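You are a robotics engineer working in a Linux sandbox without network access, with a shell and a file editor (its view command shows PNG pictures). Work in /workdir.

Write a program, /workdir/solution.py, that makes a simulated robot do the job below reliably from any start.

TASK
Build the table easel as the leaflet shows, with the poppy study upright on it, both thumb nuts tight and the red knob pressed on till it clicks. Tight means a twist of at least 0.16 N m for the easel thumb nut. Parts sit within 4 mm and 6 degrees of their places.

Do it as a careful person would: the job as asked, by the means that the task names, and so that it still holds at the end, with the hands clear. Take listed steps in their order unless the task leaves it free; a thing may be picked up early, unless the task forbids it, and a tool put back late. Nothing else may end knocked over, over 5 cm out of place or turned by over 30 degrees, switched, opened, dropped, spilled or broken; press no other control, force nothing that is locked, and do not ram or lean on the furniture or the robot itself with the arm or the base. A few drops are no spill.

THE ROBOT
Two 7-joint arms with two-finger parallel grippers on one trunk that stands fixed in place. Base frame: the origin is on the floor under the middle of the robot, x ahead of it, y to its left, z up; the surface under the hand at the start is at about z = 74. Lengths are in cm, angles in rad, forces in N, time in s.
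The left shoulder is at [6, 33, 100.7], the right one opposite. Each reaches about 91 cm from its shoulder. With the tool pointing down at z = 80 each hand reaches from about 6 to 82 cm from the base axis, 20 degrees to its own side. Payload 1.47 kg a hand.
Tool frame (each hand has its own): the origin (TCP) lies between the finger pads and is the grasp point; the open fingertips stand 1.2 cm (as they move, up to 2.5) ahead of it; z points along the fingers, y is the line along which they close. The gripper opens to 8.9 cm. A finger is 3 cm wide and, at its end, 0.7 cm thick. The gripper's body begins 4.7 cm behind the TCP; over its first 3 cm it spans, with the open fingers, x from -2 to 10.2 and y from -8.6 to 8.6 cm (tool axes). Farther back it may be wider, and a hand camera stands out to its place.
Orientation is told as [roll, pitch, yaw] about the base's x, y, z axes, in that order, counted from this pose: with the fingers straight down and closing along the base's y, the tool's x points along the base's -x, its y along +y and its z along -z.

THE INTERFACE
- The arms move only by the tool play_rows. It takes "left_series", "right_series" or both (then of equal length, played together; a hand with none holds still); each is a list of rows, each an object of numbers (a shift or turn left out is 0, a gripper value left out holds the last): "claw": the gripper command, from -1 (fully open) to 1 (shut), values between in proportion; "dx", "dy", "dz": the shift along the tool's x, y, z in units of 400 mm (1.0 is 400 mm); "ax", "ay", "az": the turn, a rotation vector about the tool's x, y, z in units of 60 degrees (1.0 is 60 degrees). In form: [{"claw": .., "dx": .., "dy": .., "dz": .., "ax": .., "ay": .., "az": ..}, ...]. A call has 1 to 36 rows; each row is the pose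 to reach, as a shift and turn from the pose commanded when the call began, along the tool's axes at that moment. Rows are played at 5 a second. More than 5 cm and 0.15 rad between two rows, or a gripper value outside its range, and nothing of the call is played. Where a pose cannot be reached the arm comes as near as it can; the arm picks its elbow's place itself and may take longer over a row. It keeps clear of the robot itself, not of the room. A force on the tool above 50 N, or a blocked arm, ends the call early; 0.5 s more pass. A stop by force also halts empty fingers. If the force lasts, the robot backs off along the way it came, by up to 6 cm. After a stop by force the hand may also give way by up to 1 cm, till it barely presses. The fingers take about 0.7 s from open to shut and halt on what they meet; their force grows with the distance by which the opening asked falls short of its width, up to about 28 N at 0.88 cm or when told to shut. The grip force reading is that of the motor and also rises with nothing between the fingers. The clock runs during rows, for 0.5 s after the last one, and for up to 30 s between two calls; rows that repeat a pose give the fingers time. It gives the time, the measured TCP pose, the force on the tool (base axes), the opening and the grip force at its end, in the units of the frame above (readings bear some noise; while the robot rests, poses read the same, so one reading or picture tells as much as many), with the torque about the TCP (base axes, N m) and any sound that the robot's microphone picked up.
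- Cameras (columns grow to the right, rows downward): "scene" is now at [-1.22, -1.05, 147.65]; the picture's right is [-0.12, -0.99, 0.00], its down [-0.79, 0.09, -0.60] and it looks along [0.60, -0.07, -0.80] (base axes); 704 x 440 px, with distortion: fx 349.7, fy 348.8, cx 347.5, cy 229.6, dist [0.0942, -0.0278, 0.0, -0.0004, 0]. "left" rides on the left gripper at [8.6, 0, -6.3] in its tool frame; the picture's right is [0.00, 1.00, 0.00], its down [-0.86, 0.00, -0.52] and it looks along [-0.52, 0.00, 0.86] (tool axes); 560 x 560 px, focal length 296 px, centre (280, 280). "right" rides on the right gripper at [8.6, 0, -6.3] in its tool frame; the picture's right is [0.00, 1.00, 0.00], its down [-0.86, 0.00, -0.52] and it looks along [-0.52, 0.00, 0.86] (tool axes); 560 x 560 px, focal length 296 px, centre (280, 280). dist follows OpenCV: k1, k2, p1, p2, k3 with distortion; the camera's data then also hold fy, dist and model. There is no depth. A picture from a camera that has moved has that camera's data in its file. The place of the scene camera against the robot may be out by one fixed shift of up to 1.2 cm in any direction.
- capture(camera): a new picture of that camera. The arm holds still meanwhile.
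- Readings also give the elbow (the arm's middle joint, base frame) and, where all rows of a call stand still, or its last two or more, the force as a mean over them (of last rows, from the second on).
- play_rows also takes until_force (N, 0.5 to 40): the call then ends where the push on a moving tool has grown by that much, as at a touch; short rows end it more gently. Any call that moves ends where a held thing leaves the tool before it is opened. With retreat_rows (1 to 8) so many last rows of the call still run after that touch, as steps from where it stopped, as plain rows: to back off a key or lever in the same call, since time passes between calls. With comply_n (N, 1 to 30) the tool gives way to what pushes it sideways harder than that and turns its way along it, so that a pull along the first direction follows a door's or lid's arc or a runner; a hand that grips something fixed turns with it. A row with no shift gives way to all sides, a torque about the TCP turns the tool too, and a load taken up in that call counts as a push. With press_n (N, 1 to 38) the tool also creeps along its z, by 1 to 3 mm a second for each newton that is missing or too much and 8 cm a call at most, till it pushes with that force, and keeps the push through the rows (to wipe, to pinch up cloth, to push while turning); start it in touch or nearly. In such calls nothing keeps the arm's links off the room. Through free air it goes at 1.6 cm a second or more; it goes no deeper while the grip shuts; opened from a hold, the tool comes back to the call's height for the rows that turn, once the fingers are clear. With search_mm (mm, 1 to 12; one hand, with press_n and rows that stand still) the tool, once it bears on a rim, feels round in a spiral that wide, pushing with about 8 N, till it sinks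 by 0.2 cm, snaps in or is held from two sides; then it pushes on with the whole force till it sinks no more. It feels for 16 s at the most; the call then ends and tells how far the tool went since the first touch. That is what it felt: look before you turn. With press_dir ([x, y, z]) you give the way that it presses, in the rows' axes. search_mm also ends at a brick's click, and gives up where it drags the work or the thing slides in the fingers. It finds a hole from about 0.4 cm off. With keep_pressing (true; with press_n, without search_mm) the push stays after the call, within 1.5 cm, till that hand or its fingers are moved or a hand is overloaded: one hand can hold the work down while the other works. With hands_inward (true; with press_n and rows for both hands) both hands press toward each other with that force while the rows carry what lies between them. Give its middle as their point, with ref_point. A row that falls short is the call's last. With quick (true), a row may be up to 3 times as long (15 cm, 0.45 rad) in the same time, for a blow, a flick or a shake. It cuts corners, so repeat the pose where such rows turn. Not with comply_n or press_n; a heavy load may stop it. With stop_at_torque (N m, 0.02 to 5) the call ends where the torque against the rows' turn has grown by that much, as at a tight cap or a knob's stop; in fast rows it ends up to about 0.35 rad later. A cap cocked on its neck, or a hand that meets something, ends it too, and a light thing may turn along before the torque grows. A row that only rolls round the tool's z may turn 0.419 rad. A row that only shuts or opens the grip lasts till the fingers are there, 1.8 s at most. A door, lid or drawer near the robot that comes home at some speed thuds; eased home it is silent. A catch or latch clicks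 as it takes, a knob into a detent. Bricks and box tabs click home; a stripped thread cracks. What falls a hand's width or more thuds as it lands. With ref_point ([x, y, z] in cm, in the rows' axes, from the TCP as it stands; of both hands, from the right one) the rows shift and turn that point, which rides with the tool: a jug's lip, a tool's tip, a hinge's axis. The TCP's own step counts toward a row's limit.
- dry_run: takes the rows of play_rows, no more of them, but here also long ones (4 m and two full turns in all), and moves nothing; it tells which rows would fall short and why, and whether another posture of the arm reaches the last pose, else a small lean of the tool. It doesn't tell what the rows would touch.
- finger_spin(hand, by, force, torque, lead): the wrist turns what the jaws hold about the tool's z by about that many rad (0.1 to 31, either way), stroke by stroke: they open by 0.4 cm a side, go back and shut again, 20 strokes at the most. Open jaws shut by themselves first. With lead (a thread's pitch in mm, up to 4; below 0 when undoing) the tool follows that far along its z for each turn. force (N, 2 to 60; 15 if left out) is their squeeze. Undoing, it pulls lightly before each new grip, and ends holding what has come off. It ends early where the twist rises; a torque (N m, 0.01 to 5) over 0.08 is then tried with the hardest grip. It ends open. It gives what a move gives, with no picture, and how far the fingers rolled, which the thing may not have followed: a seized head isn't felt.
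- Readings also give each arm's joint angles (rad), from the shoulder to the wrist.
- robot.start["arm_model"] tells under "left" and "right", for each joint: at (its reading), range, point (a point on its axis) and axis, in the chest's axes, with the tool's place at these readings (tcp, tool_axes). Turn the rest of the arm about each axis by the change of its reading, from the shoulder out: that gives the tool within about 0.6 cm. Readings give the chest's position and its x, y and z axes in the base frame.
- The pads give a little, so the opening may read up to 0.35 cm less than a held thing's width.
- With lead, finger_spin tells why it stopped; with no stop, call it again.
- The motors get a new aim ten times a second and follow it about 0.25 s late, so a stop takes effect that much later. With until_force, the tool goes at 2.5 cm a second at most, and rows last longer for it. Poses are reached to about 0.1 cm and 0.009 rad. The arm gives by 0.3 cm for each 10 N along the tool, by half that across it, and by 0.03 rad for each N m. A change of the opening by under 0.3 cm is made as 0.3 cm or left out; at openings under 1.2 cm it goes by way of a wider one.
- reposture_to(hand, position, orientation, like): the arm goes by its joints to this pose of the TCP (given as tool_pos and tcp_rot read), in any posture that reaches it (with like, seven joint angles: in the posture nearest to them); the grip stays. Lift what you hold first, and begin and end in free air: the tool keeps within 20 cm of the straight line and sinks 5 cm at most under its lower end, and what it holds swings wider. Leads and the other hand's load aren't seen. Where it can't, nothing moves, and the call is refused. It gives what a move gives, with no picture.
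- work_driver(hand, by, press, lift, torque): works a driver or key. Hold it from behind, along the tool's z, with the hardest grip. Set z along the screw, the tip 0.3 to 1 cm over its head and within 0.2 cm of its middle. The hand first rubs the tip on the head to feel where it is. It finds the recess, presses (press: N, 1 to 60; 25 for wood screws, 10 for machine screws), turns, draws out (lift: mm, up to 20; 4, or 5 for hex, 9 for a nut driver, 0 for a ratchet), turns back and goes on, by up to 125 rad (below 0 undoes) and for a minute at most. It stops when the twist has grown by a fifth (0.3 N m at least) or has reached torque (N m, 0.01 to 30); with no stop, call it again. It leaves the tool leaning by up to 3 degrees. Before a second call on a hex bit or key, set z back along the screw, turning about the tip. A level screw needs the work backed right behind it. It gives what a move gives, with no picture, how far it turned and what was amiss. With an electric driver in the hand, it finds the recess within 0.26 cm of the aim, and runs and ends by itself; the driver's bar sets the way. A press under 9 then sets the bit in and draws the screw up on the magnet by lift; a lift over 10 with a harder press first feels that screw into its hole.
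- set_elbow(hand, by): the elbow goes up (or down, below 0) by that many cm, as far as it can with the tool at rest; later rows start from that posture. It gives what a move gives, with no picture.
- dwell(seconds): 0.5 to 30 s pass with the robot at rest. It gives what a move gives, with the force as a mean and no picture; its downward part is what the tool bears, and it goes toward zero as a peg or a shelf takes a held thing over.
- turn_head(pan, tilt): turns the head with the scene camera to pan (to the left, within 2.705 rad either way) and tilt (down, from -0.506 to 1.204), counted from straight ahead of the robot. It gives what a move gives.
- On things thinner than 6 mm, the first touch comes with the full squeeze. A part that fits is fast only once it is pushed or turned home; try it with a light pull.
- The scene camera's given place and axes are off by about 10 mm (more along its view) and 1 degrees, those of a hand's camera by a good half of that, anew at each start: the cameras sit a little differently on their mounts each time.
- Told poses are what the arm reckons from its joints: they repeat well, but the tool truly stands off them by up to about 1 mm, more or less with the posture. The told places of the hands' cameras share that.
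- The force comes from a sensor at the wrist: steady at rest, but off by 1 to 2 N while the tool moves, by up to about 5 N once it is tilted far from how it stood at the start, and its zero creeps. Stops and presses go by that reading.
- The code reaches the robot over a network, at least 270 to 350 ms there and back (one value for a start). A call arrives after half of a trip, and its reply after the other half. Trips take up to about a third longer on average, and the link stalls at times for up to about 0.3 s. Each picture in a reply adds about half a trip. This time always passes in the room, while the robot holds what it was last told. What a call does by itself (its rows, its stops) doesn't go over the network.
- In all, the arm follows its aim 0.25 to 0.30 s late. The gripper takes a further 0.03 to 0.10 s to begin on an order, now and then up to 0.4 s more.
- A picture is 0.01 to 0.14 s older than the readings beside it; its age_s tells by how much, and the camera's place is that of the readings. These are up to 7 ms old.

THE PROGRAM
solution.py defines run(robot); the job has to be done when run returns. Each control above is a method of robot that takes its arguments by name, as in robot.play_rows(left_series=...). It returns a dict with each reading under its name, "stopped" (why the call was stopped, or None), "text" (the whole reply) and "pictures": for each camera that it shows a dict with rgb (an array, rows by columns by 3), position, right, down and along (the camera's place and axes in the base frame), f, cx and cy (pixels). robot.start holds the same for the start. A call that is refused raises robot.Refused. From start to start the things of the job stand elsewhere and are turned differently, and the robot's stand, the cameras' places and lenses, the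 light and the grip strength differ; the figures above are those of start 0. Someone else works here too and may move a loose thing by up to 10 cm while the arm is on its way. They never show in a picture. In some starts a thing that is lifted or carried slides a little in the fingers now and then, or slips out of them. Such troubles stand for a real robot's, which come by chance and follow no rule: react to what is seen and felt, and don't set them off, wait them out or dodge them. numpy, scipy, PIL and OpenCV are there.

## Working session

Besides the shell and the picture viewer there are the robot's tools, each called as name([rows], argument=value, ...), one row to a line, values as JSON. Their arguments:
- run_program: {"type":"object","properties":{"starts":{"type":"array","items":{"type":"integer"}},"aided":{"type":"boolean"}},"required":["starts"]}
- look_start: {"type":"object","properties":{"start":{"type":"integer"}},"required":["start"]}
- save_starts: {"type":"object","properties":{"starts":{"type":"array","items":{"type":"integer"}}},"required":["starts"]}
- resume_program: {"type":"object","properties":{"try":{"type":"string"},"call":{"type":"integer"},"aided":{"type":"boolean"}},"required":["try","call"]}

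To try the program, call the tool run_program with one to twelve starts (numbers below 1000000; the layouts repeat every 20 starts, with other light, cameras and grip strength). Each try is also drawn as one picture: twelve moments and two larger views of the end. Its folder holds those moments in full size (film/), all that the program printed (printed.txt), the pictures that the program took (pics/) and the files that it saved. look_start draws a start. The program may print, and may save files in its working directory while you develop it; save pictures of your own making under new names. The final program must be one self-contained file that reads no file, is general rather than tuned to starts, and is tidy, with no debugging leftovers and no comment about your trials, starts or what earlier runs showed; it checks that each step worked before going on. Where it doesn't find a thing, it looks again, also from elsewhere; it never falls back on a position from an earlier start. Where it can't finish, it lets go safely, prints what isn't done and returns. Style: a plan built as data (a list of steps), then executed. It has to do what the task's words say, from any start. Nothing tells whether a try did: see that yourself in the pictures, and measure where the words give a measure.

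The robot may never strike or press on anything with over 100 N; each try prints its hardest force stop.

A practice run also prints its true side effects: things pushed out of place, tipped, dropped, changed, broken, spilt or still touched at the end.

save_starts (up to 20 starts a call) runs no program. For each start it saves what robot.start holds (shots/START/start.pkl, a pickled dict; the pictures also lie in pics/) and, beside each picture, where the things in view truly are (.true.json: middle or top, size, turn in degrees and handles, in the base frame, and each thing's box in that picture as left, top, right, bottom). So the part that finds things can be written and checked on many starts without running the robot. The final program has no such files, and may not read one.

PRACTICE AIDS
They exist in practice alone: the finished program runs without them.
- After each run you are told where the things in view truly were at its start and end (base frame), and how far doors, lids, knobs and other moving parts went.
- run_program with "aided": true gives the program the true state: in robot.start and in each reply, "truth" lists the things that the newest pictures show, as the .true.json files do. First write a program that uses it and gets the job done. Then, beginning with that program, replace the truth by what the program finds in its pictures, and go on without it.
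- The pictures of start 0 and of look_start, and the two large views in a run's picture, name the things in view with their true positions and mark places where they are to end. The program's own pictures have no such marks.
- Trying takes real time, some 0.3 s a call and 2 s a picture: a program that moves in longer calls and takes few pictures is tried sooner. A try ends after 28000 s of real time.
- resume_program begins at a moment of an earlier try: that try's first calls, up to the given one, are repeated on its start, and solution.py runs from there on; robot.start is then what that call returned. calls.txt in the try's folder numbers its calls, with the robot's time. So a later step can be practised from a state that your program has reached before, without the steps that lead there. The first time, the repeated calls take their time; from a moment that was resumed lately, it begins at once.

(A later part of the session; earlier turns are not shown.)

```bash
cd /workdir; ls; wc -l src/*.py; cat src/j_build.py
```

```text
all.py
ba0.py
cal006.pkl
cal12L.npy
cal12left.npy
cal12right.npy
crop.py
d1.py
d2.py
d3.py
d4.py
d5.py
dd.py
dev.py
devrun.py
e1.py
e2.py
e3.py
e9.py
ed.py
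fake.py
fdrop.py
fk.sh
geo.py
ih.py
k1.py
kin0.py
lg.sh
lib0.py
logger.py
mk.py
montage.py
mx.py
p1.py
pics
q1.py
q2.py
r1.py
r2.py
r3.py
r4.py
r5.py
rp.py
runs
sh.py
shots
sl.sh
solution.py
src
src_016
src_019
src_020
src_022
src_023
st.py
start0
t0.py
t1.py
t2.py
t3.py
t4.py
t5.py
t6.py
t7.py
t8.py
v
w1.py
w10.py
w2.py
w3.py
w4.py
w5.py
w6.py
w7.py
w8.py
w9.py
x1.py
x2.py
x3.py
x4.py
x5.py
x6.py
x_ho.py
x_stress.py
y1.py
y2.py
y3.py
y4.py
y5.py
y6.py
z1.py
z2.py
z3.py
z4.py
z5.py
zm.py
   186 src/a_math.py
   140 src/b_shapes.py
    30 src/c_hand.py
   286 src/d_vision.py
   233 src/e_arm.py
   315 src/f_parts.py
   430 src/g_scene.py
   266 src/h_motion.py
   334 src/i_handle.py
   642 src/j_build.py
  2862 total
# ---------------------------------------------------------------------------- the plan

@dataclass(eq=False)
class Step:
    """One step of the leaflet.

    seat: the part's pose on the base. approach: where it comes from, in the base's axes.
    gates: the holes or posts that it meets on the way, each as a list of (point on the part,
    name of an earlier step, point on that step's part). finish: the Builder method that brings it
    home through the last gate. way: its direction of travel, in its own axes. beyond: how far past
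    its seat it is pushed to make sure that it bears; below 0 it is let go that much short of it.
    peek: a place beside the first gate from which the part hides nothing. otherwise: another way
    to the same end.
    """
    name: str
    kind: str
    seat: np.ndarray = None
    approach: tuple = ()
    gates: tuple = ()
    finish: str = "push_home"
    way: tuple = (0, 0, -1)
    beyond: float = 0.4
    peek: tuple = ()
    otherwise: "Step" = None


FOOT = 0.8           # height of the feet of everything that stands in the base
THREAD_PITCH = 1.0   # mm
NUT_TORQUE = 0.22    # N m, with a margin over the 0.16 that counts as tight
HOPELESS = 50        # the cost of a step that no hand can do
O = (0, 0, 0)
SIDES = (("right", 7.5), ("left", -7.5))


def pin_step(side, x, face, otherwise=None):
    """A pin that goes into an upright from the front (face -1) or from the back (face 1)."""
    return Step(f"{side} pin", "pin", shift(x, 2, FOOT + 5.6) @ HALF_TURN[face > 0],
                (0, 6.4 * face, 0), [[((0, 2.6, 0), f"{side} upright", (0, 0.8 * face, 5.63))]],
                way=(0, 1, 0), beyond=0, otherwise=otherwise)


PLAN = [
    Step("base", "base"),
    *(Step(f"{side} upright", "upright", shift(x, 2, FOOT), (0, 0, 5.2),
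           [[(O, "base", (x, 2, 2.8))]]) for side, x in SIDES),
    *(Step(f"{side} brace", "brace", shift(x, 4.825, FOOT), (0, 1.8, 5),
           [[((0, 0.225, 0), "base", (x, 5.05, 2.8))]]) for side, x in SIDES),
    *(pin_step(side, x, -1, pin_step(side, x, 1)) for side, x in SIDES),
    Step("ledge", "ledge", shift(0, 1.05, FOOT + 6), (0, 0, 16),
         [[((x, 0.95, 0), f"{side} upright", (0, 0, 17.3)) for side, x in SIDES]],
         beyond=-1.5, peek=(0, -3.5, 3.6)),
    Step("mast", "mast", shift(0, 2, FOOT), (0, 0, 10.7),
         [[(O, "ledge", (0, 0.95, 1.4))], [(O, "base", (0, 2, 2.8))]]),
    Step("cross rail", "rail", shift(0, 2, FOOT + 17.3), (0, 0, 9.3),
         [[(O, "mast", (0, 0, 23.6))],
          [((x, 0, 0), f"{side} upright", (0, 0, 19.7)) for side, x in SIDES]], peek=(0, -3, 2)),
    *(Step(f"{side} washer", "washer", shift(x, 2, FOOT + 18.5), (0, 0, 4),
           [[(O, f"{side} upright", (0, 0, 19.7))]], beyond=-0.45) for side, x in SIDES),
    *(Step(f"{side} thumb nut", "nut", shift(x, 2, FOOT + 18.8), (0, 0, 4),
           [[(O, f"{side} upright", (0, 0, 19.7))]], "screw_down") for side, x in SIDES),
    Step("poppy study", "study", shift(0, -0.62, FOOT + 7.42) @ turn(X, -0.08), (0, -2, 4),
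         [[(O, "ledge", (0, -1.65, 2.2))]]),
    Step("top clamp", "clamp", shift(0, 1.5, FOOT + 20.5), (0, 0, 6.2),
         [[((0, 0.5, 0.6), "mast", (0, 0, 23.6))]]),
    Step("red knob", "knob", shift(0, 2, FOOT + 23.6), (0, 0, 3.6),
         [[(O, "mast", (0, 0, 24.4))]], "click_on"),
    Step("water pot", "pot", shift(-7, -5, FOOT), (0, -1, 5), [[(O, "base", (-7, -5, 2.8))]]),
    Step("brush beaker", "beaker", shift(7, -5, FOOT), (0, -1, 5), [[(O, "base", (7, -5, 2.8))]]),
]


# ---------------------------------------------------------------------------- building

def flat(x, y, yaw):
    """A pose on the table, or an array of them."""
    T = np.tile(SAME, np.shape(x) + (1, 1))
    T[..., :3, :3] = Rotation.from_rotvec(np.multiply.outer(yaw, Z)).as_matrix()
    T[..., 0, 3], T[..., 1, 3], T[..., 2, 3] = x, y, TABLE
    return T


class Thrust:
    """A held part on its way through a gate. Depths count from the gate's mouth."""
    STANDOFF = -0.45
    INSIDE = 0.35

    def __init__(self, arm, at_gate, way):
        self.arm, self.at_gate, self.way = arm, at_gate, way

    def depth(self, tool=None):
        return ((self.arm.tool if tool is None else tool) - self.at_gate)[:3, 3] @ self.way

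    def past(self, depth):
        return self.depth() > depth or self.arm.clicked

    def at(self, depth, line):
        """The tool's pose at a depth, on the line through another pose."""
        return pose((depth - self.depth(line)) * self.way) @ line

    def push(self, depth, force, step=0.1, line=None):
        """Goes on to a depth, on its own line or another, unless the push grows by force."""
        line = self.arm.aim if line is None else line
        self.arm.move(self.at(self.depth(), line), self.at(depth, line), step=step, until_force=force)
        LOG("pushed", round(self.depth(), 2), "of", round(depth, 2))
        return self.depth()

    def probe(self, depth, enough, force, radii, line, step=0.1):
        """Backs off and pushes again, on lines round the given one, till it gets deep enough."""
        side = unit(np.cross(self.way, (1, 2, 3)))
        for radius in radii:
            for angle in np.linspace(0, 2 * PI, int(45 * radius) + 1, endpoint=False):
                if self.past(enough):
                    return
                self.arm.move(self.at(self.depth() - 0.3, self.arm.aim))
                self.push(depth, force, step, pose(radius * moved(turn(self.way, angle), side)) @ line)

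    def enter(self, rubbing):
        """Gets the part in. If the rim stops it, it rubs or hops round till it finds the hole."""
        if 0.1 < self.push(0.6, 3, line=self.at_gate) < 0.5:
            self.push(0.7, 4)
        if not rubbing:
            self.probe(0.6, self.INSIDE, 3, (0.12, 0.24), self.at_gate)
        elif not self.past(self.INSIDE):
            self.arm.press(self.way, 8, search_mm=3)
            LOG("felt", self.arm.tool[:3, 3] - self.at_gate[:3, 3])
        return self.past(self.INSIDE)

    def slide(self, depth, enough, force, step=0.1):
        """Pushes on to a depth. A part that binds too soon is pushed harder if the table backs
        that, and then eased this way and that."""
        if not self.past(depth - 0.05):
            self.push(depth, force, step)
        if not self.past(enough):
            self.push(depth, force * (1 + abs(self.way[2])), step)
        self.probe(depth, enough, force, [0.08], self.arm.aim, step)
        return self.past(enough - 0.3)


class Builder(Handler):
    """Carries out the steps of the plan."""
    WORK_ROOM = Boxes.of(((-16, -20, 0), (16, 14, 9)))

    def __init__(self, robot):
        super().__init__(robot, Scene())
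        self.built = {}
        self.site = None
        self.scene.base.seat = SAME

    # ---- the base is turned side-on to the robot, so that one hand has each of its faces

    def base_tracks(self, goals):
        """Ways for the base to the goals, as rows of (x, y, yaw), each with a cost."""
        T = self.scene.base.T
        start, share = np.r_[T[:2, 3], yaw_of(T)], np.linspace(0, 1, 9)[1:, None]
        for goal in goals:
            for dx, dy, turned in [(None, None, 0.5), (0, 5, 0), (0, -5, 0)] + list(
                    itertools.product((-8, -4), (-4, 0, 4), (0, 0.3))):
                via = (start + goal) / 2 if dx is None else start + (dx, dy, turned * (goal - start)[2])
                length = np.linalg.norm((via - start)[:2]) + np.linalg.norm((goal - via)[:2])
                yield (0.05 * length + 0.3 * (dx is not None),
                       np.vstack([start + share * (via - start), via + share * (goal - via)]))

    def best_tracks(self, goals):
        """For each goal the way that disturbs the fewest parts and no fixture, and its cost."""
        scene, base = self.scene, self.scene.base
        costs, tracks = map(np.array, zip(*self.base_tracks(goals)))
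        swept = base.shape.hull.at(flat(*tracks.reshape(-1, 3).T))
        for thing in scene.known([base] + scene.riders()):
            boxes = thing.shape.body.at(thing.T)
            now = base.shape.hull.at(base.T).clearance(boxes)[0]
            gaps = swept.clearance(boxes, 2).reshape(len(tracks), -1)
            costs += (gaps.min(1) < min(1.0, now - 0.2)) * (3 if thing in scene.movable() else 100)
        overhang = scene.near_edge - (swept.middle - swept.extent())[:, 0].reshape(len(tracks), -1)
        costs += 100 * (overhang[:, -1] > -0.5)
        best = costs.reshape(len(goals), -1).argmin(1) + np.arange(len(goals)) * len(costs) // len(goals)
        return tracks[best], costs[best]

    def stages(self, base):
        """The steps that remain, each with what is then in the way if the base has this pose:
        the fixtures and the easel so far."""
        scene, easel = self.scene, self.scene.base.shape.hull.at(base)
        gone = scene.movable() + [scene.base]
        for step in PLAN[1:]:
            gone = gone + scene.every(step.kind)
            if step.name not in self.built:
                yield step, scene.boxes(gone) + easel
            easel += KINDS[step.kind].shape.hull.at(base @ step.seat)

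    def rehearse(self, site):
        """How awkward the remaining steps would be for the arms with the base at a site."""
        costs = [self.easiest(step, flat(*site), boxes)[0] for step, boxes in self.stages(flat(*site))]
        LOG("rehearsed", site, round(sum(costs), 1), np.round(costs, 1))
        return sum(costs)

    def make_room(self):
        """Moves the parts that would be much harder to take up once the easel stands beside them."""
        stages = [(step.kind, boxes) for step, boxes in self.stages(self.scene.base.T)]
        for thing in self.scene.movable():
            kind, parts = thing.kind, thing.T @ np.array(thing.kind.turns)
            if thing.shape.hull.at(thing.T).touch(self.work_room):
                now, then = (min((s.cost for s in self.stances(self.wishes(kind), parts, thing.exit, boxes)),
                                 default=HOPELESS) for boxes in (stages[0][1], dict(stages)[kind.name]))
                if then > now + 2.5:
                    LOG("making room", kind.name, now, then)
                    self.shift_thing(thing, self.work_room)

    def choose_site(self):
        """A place for the base at which the hands can do every step."""
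        sites = np.array(list(itertools.product(np.arange(44, 60, 2.5), np.arange(-16, 9, 3.0),
                                                (-0.3, -0.15, 0, 0.15, 0.3))))
        costs = self.best_tracks(sites)[1]
        promise, tried = costs + (((sites - (51, -6, 0)) / (6, 7, 0.25)) ** 2).sum(1), []
        while promise.min() < 100 and len(tried) < (4 if min(tried, default=[99])[0] < HOPELESS else 14):
            k = promise.argmin()
            tried.append((costs[k] + self.rehearse(sites[k]), k))
            promise += 4 * np.exp(-(((sites - sites[k]) / (3, 3.5, 0.18)) ** 2).sum(1))
        if not tried:
            raise Trouble("there is no room to turn the base")
        return sites[min(tried)[1]]

    def drag(self, track):
        """Drags the base along as much of the track as one grip allows."""
        base, options = self.scene.base, []
        obstacles = self.scene.room() + self.scene.boxes([base] + self.scene.riders())
        for stance in self.picks(base, self.wishes(base.kind)):
            linkage, tools = stance.arm.linkage, track @ stance.grip.T
            hand = hand_boxes(stance.grip.width + 2 * stance.grip.play)
            gaps = hand.gaps(tools, obstacles)
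            q, count = linkage.follow(stance.q[None], stance.T[None])[0], 0
            for tool, room in zip(tools, gaps):
                q, reached = linkage.follow(q, tool[None], 5)
                if (not reached[0] or room < 0.4 or linkage.strain(q)[0][0] > 2
                        or linkage.links(q).touch(obstacles, 1.5)):
                    break
                count += 1
            options.append((stance.cost - 5 * count / len(track), count, stance))
        _, count, stance = min([o for o in options if o[1]] or [(0, 0, None)], key=lambda o: o[0])
        if not count:
            raise Trouble("no hand can get at the base")
        arm = stance.arm
        swept = hand_boxes(WIDE_OPEN).at(track[:count] @ stance.grip.T)
        if self.other(arm).boxes().touch(swept.grown(12)):
            self.retire(self.other(arm), swept.grown(6))
        if self.grasp(base, stance):
            LOG("drag", count, "of", len(track))
            try:
                lifted = [pose(0.12 * Z) @ T @ inv(base.local) for T in track[:count]]
                arm.play(arm.path(pose(0.12 * Z) @ arm.aim, *lifted, step=1.8)
                         + [pose(-0.12 * Z) @ lifted[-1]])
            finally:
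                T = arm.tool @ inv(stance.grip.T)
                base.set(flat(*T[:2, 3], yaw_of(T)))
                self.let_go(arm)
            arm.move(pose(base.LIFT / 2) @ arm.aim)
            self.spread(arm)
            if not self.scene.confirms(self.look(arm), base):
                self.relocate(base, base.T[:3, 3])

    def base_serves(self, step):
        """Whether the base is at its site, or near enough to it for a step."""
        scene, off = self.scene, np.array(gap(self.scene.base.T, flat(*self.site)))
        return (off < (1.2, 0.08)).all() or (
            (off < (3, 0.2)).all() and step.seat is not None
            and self.easiest(step, scene.base.T, scene.boxes(scene.loose()))[0] < HOPELESS)

    def place_base(self, step):
        """Brings the base to its site, or back there if it has strayed."""
        base = self.scene.base
        if self.site is None:
            self.site = self.choose_site()
            self.work_room = self.WORK_ROOM.at(flat(*self.site))
        for _ in range(7):
            if self.base_serves(step):
                return
            for arm in self.arms:
                self.empty_hand(arm)
            tracks, costs = self.best_tracks([self.site])
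            LOG("base track", costs[0], tracks[0][[7, 15]])
            if costs[0] > 100:
                self.site = None
< truncated lines 389-450 >
...    self.clear(blocked[0].sweep().grown(1.2))
            elif arm:
                LOG("regrip", kind.name)
                self.regrip(arm, finals)
            else:
                options = [(s.cost + finals[s.arm, s.grip], thing, s)
                           for thing in things for s in self.picks(thing, finals)]
                if options:
                    self.take(*min(options, key=lambda option: option[0])[1:])
                else:
                    LOG("relay", kind.name)
                    self.take_up(things[0], finals)
        raise Trouble(f"no {kind.name} could be taken up in a way that serves")

    # ---- lining it up by sight

    def gate_pose(self, step, gate):
        """The pose in which the part just meets a gate: square to the base, or to two posts."""
        hosts = [self.built[name].T for _, name, _ in gate]
        own = np.array([point for point, _, _ in gate], float)
        theirs = np.array([moved(T, point) for T, (_, _, point) in zip(hosts, gate)])
        axes = (self.scene.base.T @ step.seat)[:3, :3]
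        if len(gate) > 1:
            up = unit(np.mean(hosts, 0)[:3, 2])
            back = unit(np.cross(up, theirs[0] - theirs[1]))
            axes = np.column_stack([np.cross(back, up), back, up])
        return pose(theirs.mean(0) - axes @ own.mean(0), axes)

    def hosts(self, gate):
        return list({self.built[name]: None for name in [n for _, n, _ in gate] + ["base"]})

    def blindness(self, tools, subjects, points, way):
        """How far, in cm, cameras on hands at these poses leave the part's place against its
        hosts in doubt, across its way. Subjects are (shape, pose), the part first."""
        fixed = Boxes.join(shape.core.at(T) for shape, T in subjects) + self.scene.boxes(
            [arm.load for arm in self.arms if arm.load], "core")
        hands = Boxes.join(hand_boxes(opening).at(tool)[:-3] for tool, opening in tools)
        total = np.tile(np.eye(3) / 0.3 ** 2, (len(points), 1, 1))
        for tool, _ in tools:
            camera = tool @ CAMERA
            eye, known = camera[:3, 3], np.tile(np.eye(3), (2, len(points), 1, 1))
            for k, (shape, T) in enumerate(subjects):
                edge, tangents = shape.outline(moved(inv(T), eye), 0.03)
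                edge, tangents = moved(T, edge), tangents @ T[:3, :3].T
                local = moved(inv(camera), edge)
                keep = (abs(local[:, :2]).max(1) < 0.85 * local[:, 2]) & ~(fixed + hands).hide(edge, eye)
                pull = unit(np.cross(tangents, edge - eye)) * 500 / np.linalg.norm(local, axis=1)[:, None]
                near = keep / (1 + (np.linalg.norm(edge - points[:, None], axis=2) / 3.5) ** 2)
                known[min(k, 1)] += np.einsum("pn,ni,nj->pij", near, pull, pull)
            depth = 0.012 * (points - eye)
            total += np.linalg.inv(np.linalg.inv(known).sum(0) + depth[:, None] * depth[..., None])
        across = np.eye(3) - 0.9 * np.outer(way, way)
        return np.sqrt(np.einsum("ij,pji->p", across, np.linalg.inv(total)).max())

    def watch(self, step, gate, stance):
        """Brings the free hand's camera to where it best sees the part meet the gate."""
        arm, watcher = stance.arm, self.other(stance.arm)
        meeting = self.gate_pose(step, gate)
        way = meeting[:3, :3] @ step.way
        part = pose(Thrust.STANDOFF * way) @ meeting
        holder = part @ arm.load.kind.turns[stance.tag] @ inv(arm.load.local)
        points = moved(meeting, [point for point, _, _ in gate])
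        subjects = [(arm.load.shape, part)] + [(host.shape, host.T) for host in self.hosts(gate)]
        taken = stance.sweep() + arm.boxes() + arm.load.shape.hull.at(part)
        spread = np.ptp(points, axis=0).max()

        def flaw(tool):
            return 40 * self.blindness([(holder, arm.opening), (tool, WIDE_OPEN)], subjects, points, way)

        if not self.take_viewpoint(watcher, points.mean(0), taken, flaw,
                                   reach=(14 + spread / 4, 24 + spread / 4)):
            self.retire(watcher, taken)

    def sight(self, step, gate, stance, earlier=()):
        """Measures the part against a gate. Gives the thrust that takes it through, how far it is
        off that line in cm and rad, and the sightings of the gate's hosts."""
        arm, own = stance.arm, [point for point, _, _ in gate]
        seen = self.check_load(arm, *self.hosts(gate), earlier=earlier)
        meeting = self.gate_pose(step, gate)
        part = arm.load.T @ inv(arm.load.kind.turns[stance.tag])
        thrust = Thrust(arm, meeting @ inv(part) @ arm.tool, meeting[:3, :3] @ step.way)
        aside = np.linalg.norm(np.cross(moved(inv(meeting) @ part, own) - own, step.way), axis=1)
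        LOG("line up", (moved(inv(meeting) @ part, own) - own).round(3).tolist(), to_twist(inv(meeting) @ part)[3:])
        return thrust, np.array([aside.max(), gap(meeting, part)[1]]), seen

    def line_up(self, step, gate, stance):
        """Brings the part to just before a gate and gives its thrust through that."""
        arm, earlier = stance.arm, []
        if step.peek and gate is step.gates[0]:
            part = arm.load.T @ inv(arm.load.kind.turns[stance.tag])
            goal = self.gate_pose(step, gate) @ pose(step.peek) @ inv(part) @ arm.tool
            arm.move(pose(max(goal[2, 3] - arm.aim[2, 3], 0) * Z) @ arm.aim, goal, step=2)
        for attempt in range(7):
            thrust, off, seen = self.sight(step, gate, stance, earlier)
            earlier = earlier or seen
            if ((off < np.array((0.11, 0.025)) * (1 + 0.19 * attempt)).all()
                    and abs(thrust.depth() - thrust.STANDOFF) < 0.3):
                return thrust
            if thrust.depth() > thrust.STANDOFF + 0.2:
                thrust.push(thrust.STANDOFF, 8, 0.5)
            thrust.push(thrust.STANDOFF, 6, 0.5, thrust.at_gate)
        raise Trouble(f"the {step.kind} cannot be lined up")

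    # ---- bringing it home by feel

    def enter(self, step, gate, stance):
        """Gets the part into a gate and gives its thrust. Rubbing suits the firm base; the other
        parts stand loose and would be dragged along by it. A level push that misses the hole only
        shoves the easel along, so it is checked by sight."""
        for attempt in range(3):
            self.watch(step, gate, stance)
            thrust = self.line_up(step, gate, stance)
            inside = thrust.enter(step.way[2] != 0 and (gate[0][1] == "base") != (attempt == 1))
            if inside and not step.way[2]:
                thrust.push(1.0, 4)
                thrust = self.sight(step, gate, stance)[0]
                inside = thrust.past(0.55)
            if inside:
                return thrust
            thrust.push(thrust.STANDOFF, 10, 0.3)
        raise Trouble(f"the {step.kind} does not go in")

    def push_home(self, step, stance):
        """Slides the part through its last gate to its seat."""
        point, name, host_point = step.gates[-1][0]
        travel = moved(step.seat, point) - moved(self.built[name].seat, host_point)
        home = travel @ step.seat[:3, :3] @ step.way + min(step.beyond, 0)
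        thrust = self.enter(step, step.gates[-1], stance)
        if not ((home < thrust.depth() + 0.9 or thrust.slide(home - 0.5, home - 0.7, 5, 0.35))
                and thrust.slide(home + max(step.beyond, 0), home - 0.25, 4)):
            raise Trouble(f"the {step.kind} is stuck on its way")
        LOG("left", home - thrust.depth())

    def screw_down(self, step, stance):
        """Sets the nut on its stud and turns it till it is tight."""
        arm, nut = stance.arm, stance.arm.load
        self.watch(step, step.gates[-1], stance)
        thrust = self.line_up(step, step.gates[-1], stance)
        if thrust.push(0.8, 3, line=thrust.at_gate) > 0.68:
            raise Trouble("the nut does not meet its stud")
        for _ in range(4):
            arm.command("finger_spin", hand=arm.side, by=31, lead=THREAD_PITCH, torque=NUT_TORQUE)
            arm.aim = arm.tool
            LOG("SPIN", arm.tool[:3, 3], arm.reply.get("fingers rolled"), arm.reply.get("strokes"), arm.reply.get("heard"))
            if "torque asked for" in (arm.reply["stopped"] or ""):
                return
            if "nothing" in (arm.reply["stopped"] or ""):
                break
        nut.set(step.seat, self.scene.base, step.seat)
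        self.let_go(arm)
        if self.examine(step, nut):
            raise Impasse("the nut does not get tight")
        raise Trouble("the nut did not catch on its thread")

    def click_on(self, step, stance):
        """Presses the knob on, harder each time, till it is heard to click."""
        thrust = self.enter(step, step.gates[-1], stance)
        for force in (20, 30):
            if not stance.arm.clicked:
                thrust.push(2.2, force, 0.15)
                LOG("CLICK", stance.arm.tool[:3, 3], stance.arm.force, stance.arm.reply.get("heard"))
        if not stance.arm.clicked:
            raise Trouble("the knob does not click")

    def put_in(self, step):
        """Fetches the step's part, puts it in its place and lets go; gives the part."""
        if step.otherwise:
            step = self.easiest(step, self.scene.base.T, self.scene.boxes(self.scene.loose()))[1]
        stance = self.fetch(step)
        arm, thing = stance.arm, stance.arm.load
        LOG("seating", arm.side, round(stance.cost, 2), step.approach)
        self.travel(arm, stance.hover, stance.q, stance.sweep())
        arm.engaged = True
        try:
            for gate in step.gates[:-1]:
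                self.enter(step, gate, stance).slide(1.2, 0.9, 4)
            getattr(self, step.finish)(step, stance)
        except Trouble as trouble:
            LOG("TROUBLE in put_in", trouble)
            if not arm.load:
                raise
            way = (self.scene.base.T @ step.seat)[:3, :3] @ step.way
            Thrust(arm, stance.hover, way).push(0, 15, 0.5)
            if self.still_holds(arm):
                raise
            finished = step.finish == "push_home"
        else:
            finished = True
        thing.set(step.seat, self.scene.base, step.seat)
        self.let_go(arm)
        self.spread(arm)
        if not self.examine(step, thing, finished):
            raise Trouble(f"the {step.kind} is not in its place")
        thing.seat, self.built[step.name] = step.seat, thing

    # ---- checking, and starting afresh

    def still_holds(self, arm):
        arm.play([arm.aim] * 3, 0)
        return arm.holds()

    def inspect(self, arm, thing):
        """A picture of a built-in part from a good place, if the arm can get to one."""
        base, middle = self.scene.base, moved(thing.T, thing.kind.middle)
        subjects = [(thing.shape, thing.T), (base.shape, base.T)]

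        def flaw(tool):
            sight = unit((tool @ CAMERA)[:3, 3] - middle) @ thing.T[:3, :3]
            facing = max([sight @ normal for _, _, normal in thing.shape.marks], default=1)
            return (40 * self.blindness([(tool, WIDE_OPEN)], subjects, middle[None], 0 * Z)
                    + 10 * (facing < 0.4))

        there = self.take_viewpoint(arm, middle, self.other(arm).boxes(), flaw)
        return self.look(arm) if there else []

    def check_base(self):
        """Finds the base anew unless both cameras' pictures agree with it; gives pictures."""
        base, views = self.scene.base, self.look(*self.arms)
        if not in_view(self.scene.sightings(base, views)) or self.scene.confirms(views, base):
            return views
        self.relocate(base, base.T[:3, 3])
        return self.look(*self.arms)

    def examine(self, step, thing, finished=True):
        """Tells whether a part that was let go at its seat sits there. If not, it counts as loose:
        where it was seen or, if it was not seen, in an unknown place."""
        scene, views, helpers = self.scene, self.check_base(), list(self.arms)
        while True:
            seen = scene.measure(views, [thing, scene.base])[0]
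            share, home = support(seen), thing.kind.like(thing.local, step.seat, 0.3, 0.12)
            LOG("seated", step.name, to_twist(inv(step.seat) @ thing.local), "share", share, marked(seen), home)
            if share > 0.75 and home or not helpers:
                break
            thing.guess.T = thing.guess.nominal
            views += self.inspect(helpers.pop(), thing)
        if share < 0.52:
            thing.guess, thing.carrier = None, None
            return False
        if share < 0.65:
            thing.guess.T, home = thing.guess.nominal, True
        if not (home and finished):
            way = (scene.base.T @ step.seat)[:3, :3] @ step.way
            thing.set(thing.T, level=False)
            thing.exit = way * min(scene.base.T[:3, :3] @ step.approach @ way, -6)
        return home and finished

    def recover(self, thorough):
        """Backs both hands off and finds out where things are after a mishap."""
        scene, near = self.scene, self.scene.base.T[:3, 3]
        for arm in self.arms:
            if arm.load and not self.still_holds(arm):
                near = arm.load.T[:3, 3]
                arm.load.guess, arm.load.carrier, arm.load = None, None, None
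            arm.engaged = False
            self.withdraw(arm, 1.5)
            self.spread(arm)
        self.check_base()
        for thing in scene.things:
            if not thing.guess:
                self.relocate(thing, near)
        if thorough:
            scene.review(self.survey(), [])

    def do(self, step):
        """Carries out a step, starting it afresh after a mishap."""
        reasons = []
        while len(reasons) < 6:
            try:
                if reasons:
                    self.recover(thorough=reasons[-1] in reasons[:-1] or "astray" in reasons[-1])
                self.place_base(step)
                if step.seat is None:
                    self.make_room()
                    self.built[step.name] = self.scene.base
                else:
                    self.put_in(step)
                return
            except Trouble as trouble:
                LOG("TROUBLE", trouble)
                reasons.append(str(trouble))
        raise Impasse(reasons[-1])

    def stand_down(self):
        """Sets down what the hands still hold and takes them clear of the work."""
        for action, arm in itertools.product((self.empty_hand, self.retire), self.arms):
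            arm.engaged = False
            with contextlib.suppress(Trouble):
                action(arm)


def run(robot):
    builder = Builder(robot)
    try:
        builder.take_stock()
        for step in PLAN:
            builder.do(step)
    except (Trouble, Impasse) as reason:
        print(f"Stopped: {reason}.")
    builder.stand_down()
    undone = [step.name for step in PLAN if step.name not in builder.built]
    print(f"Not done: {', '.join(undone)}." if undone else "The easel is built.")
```

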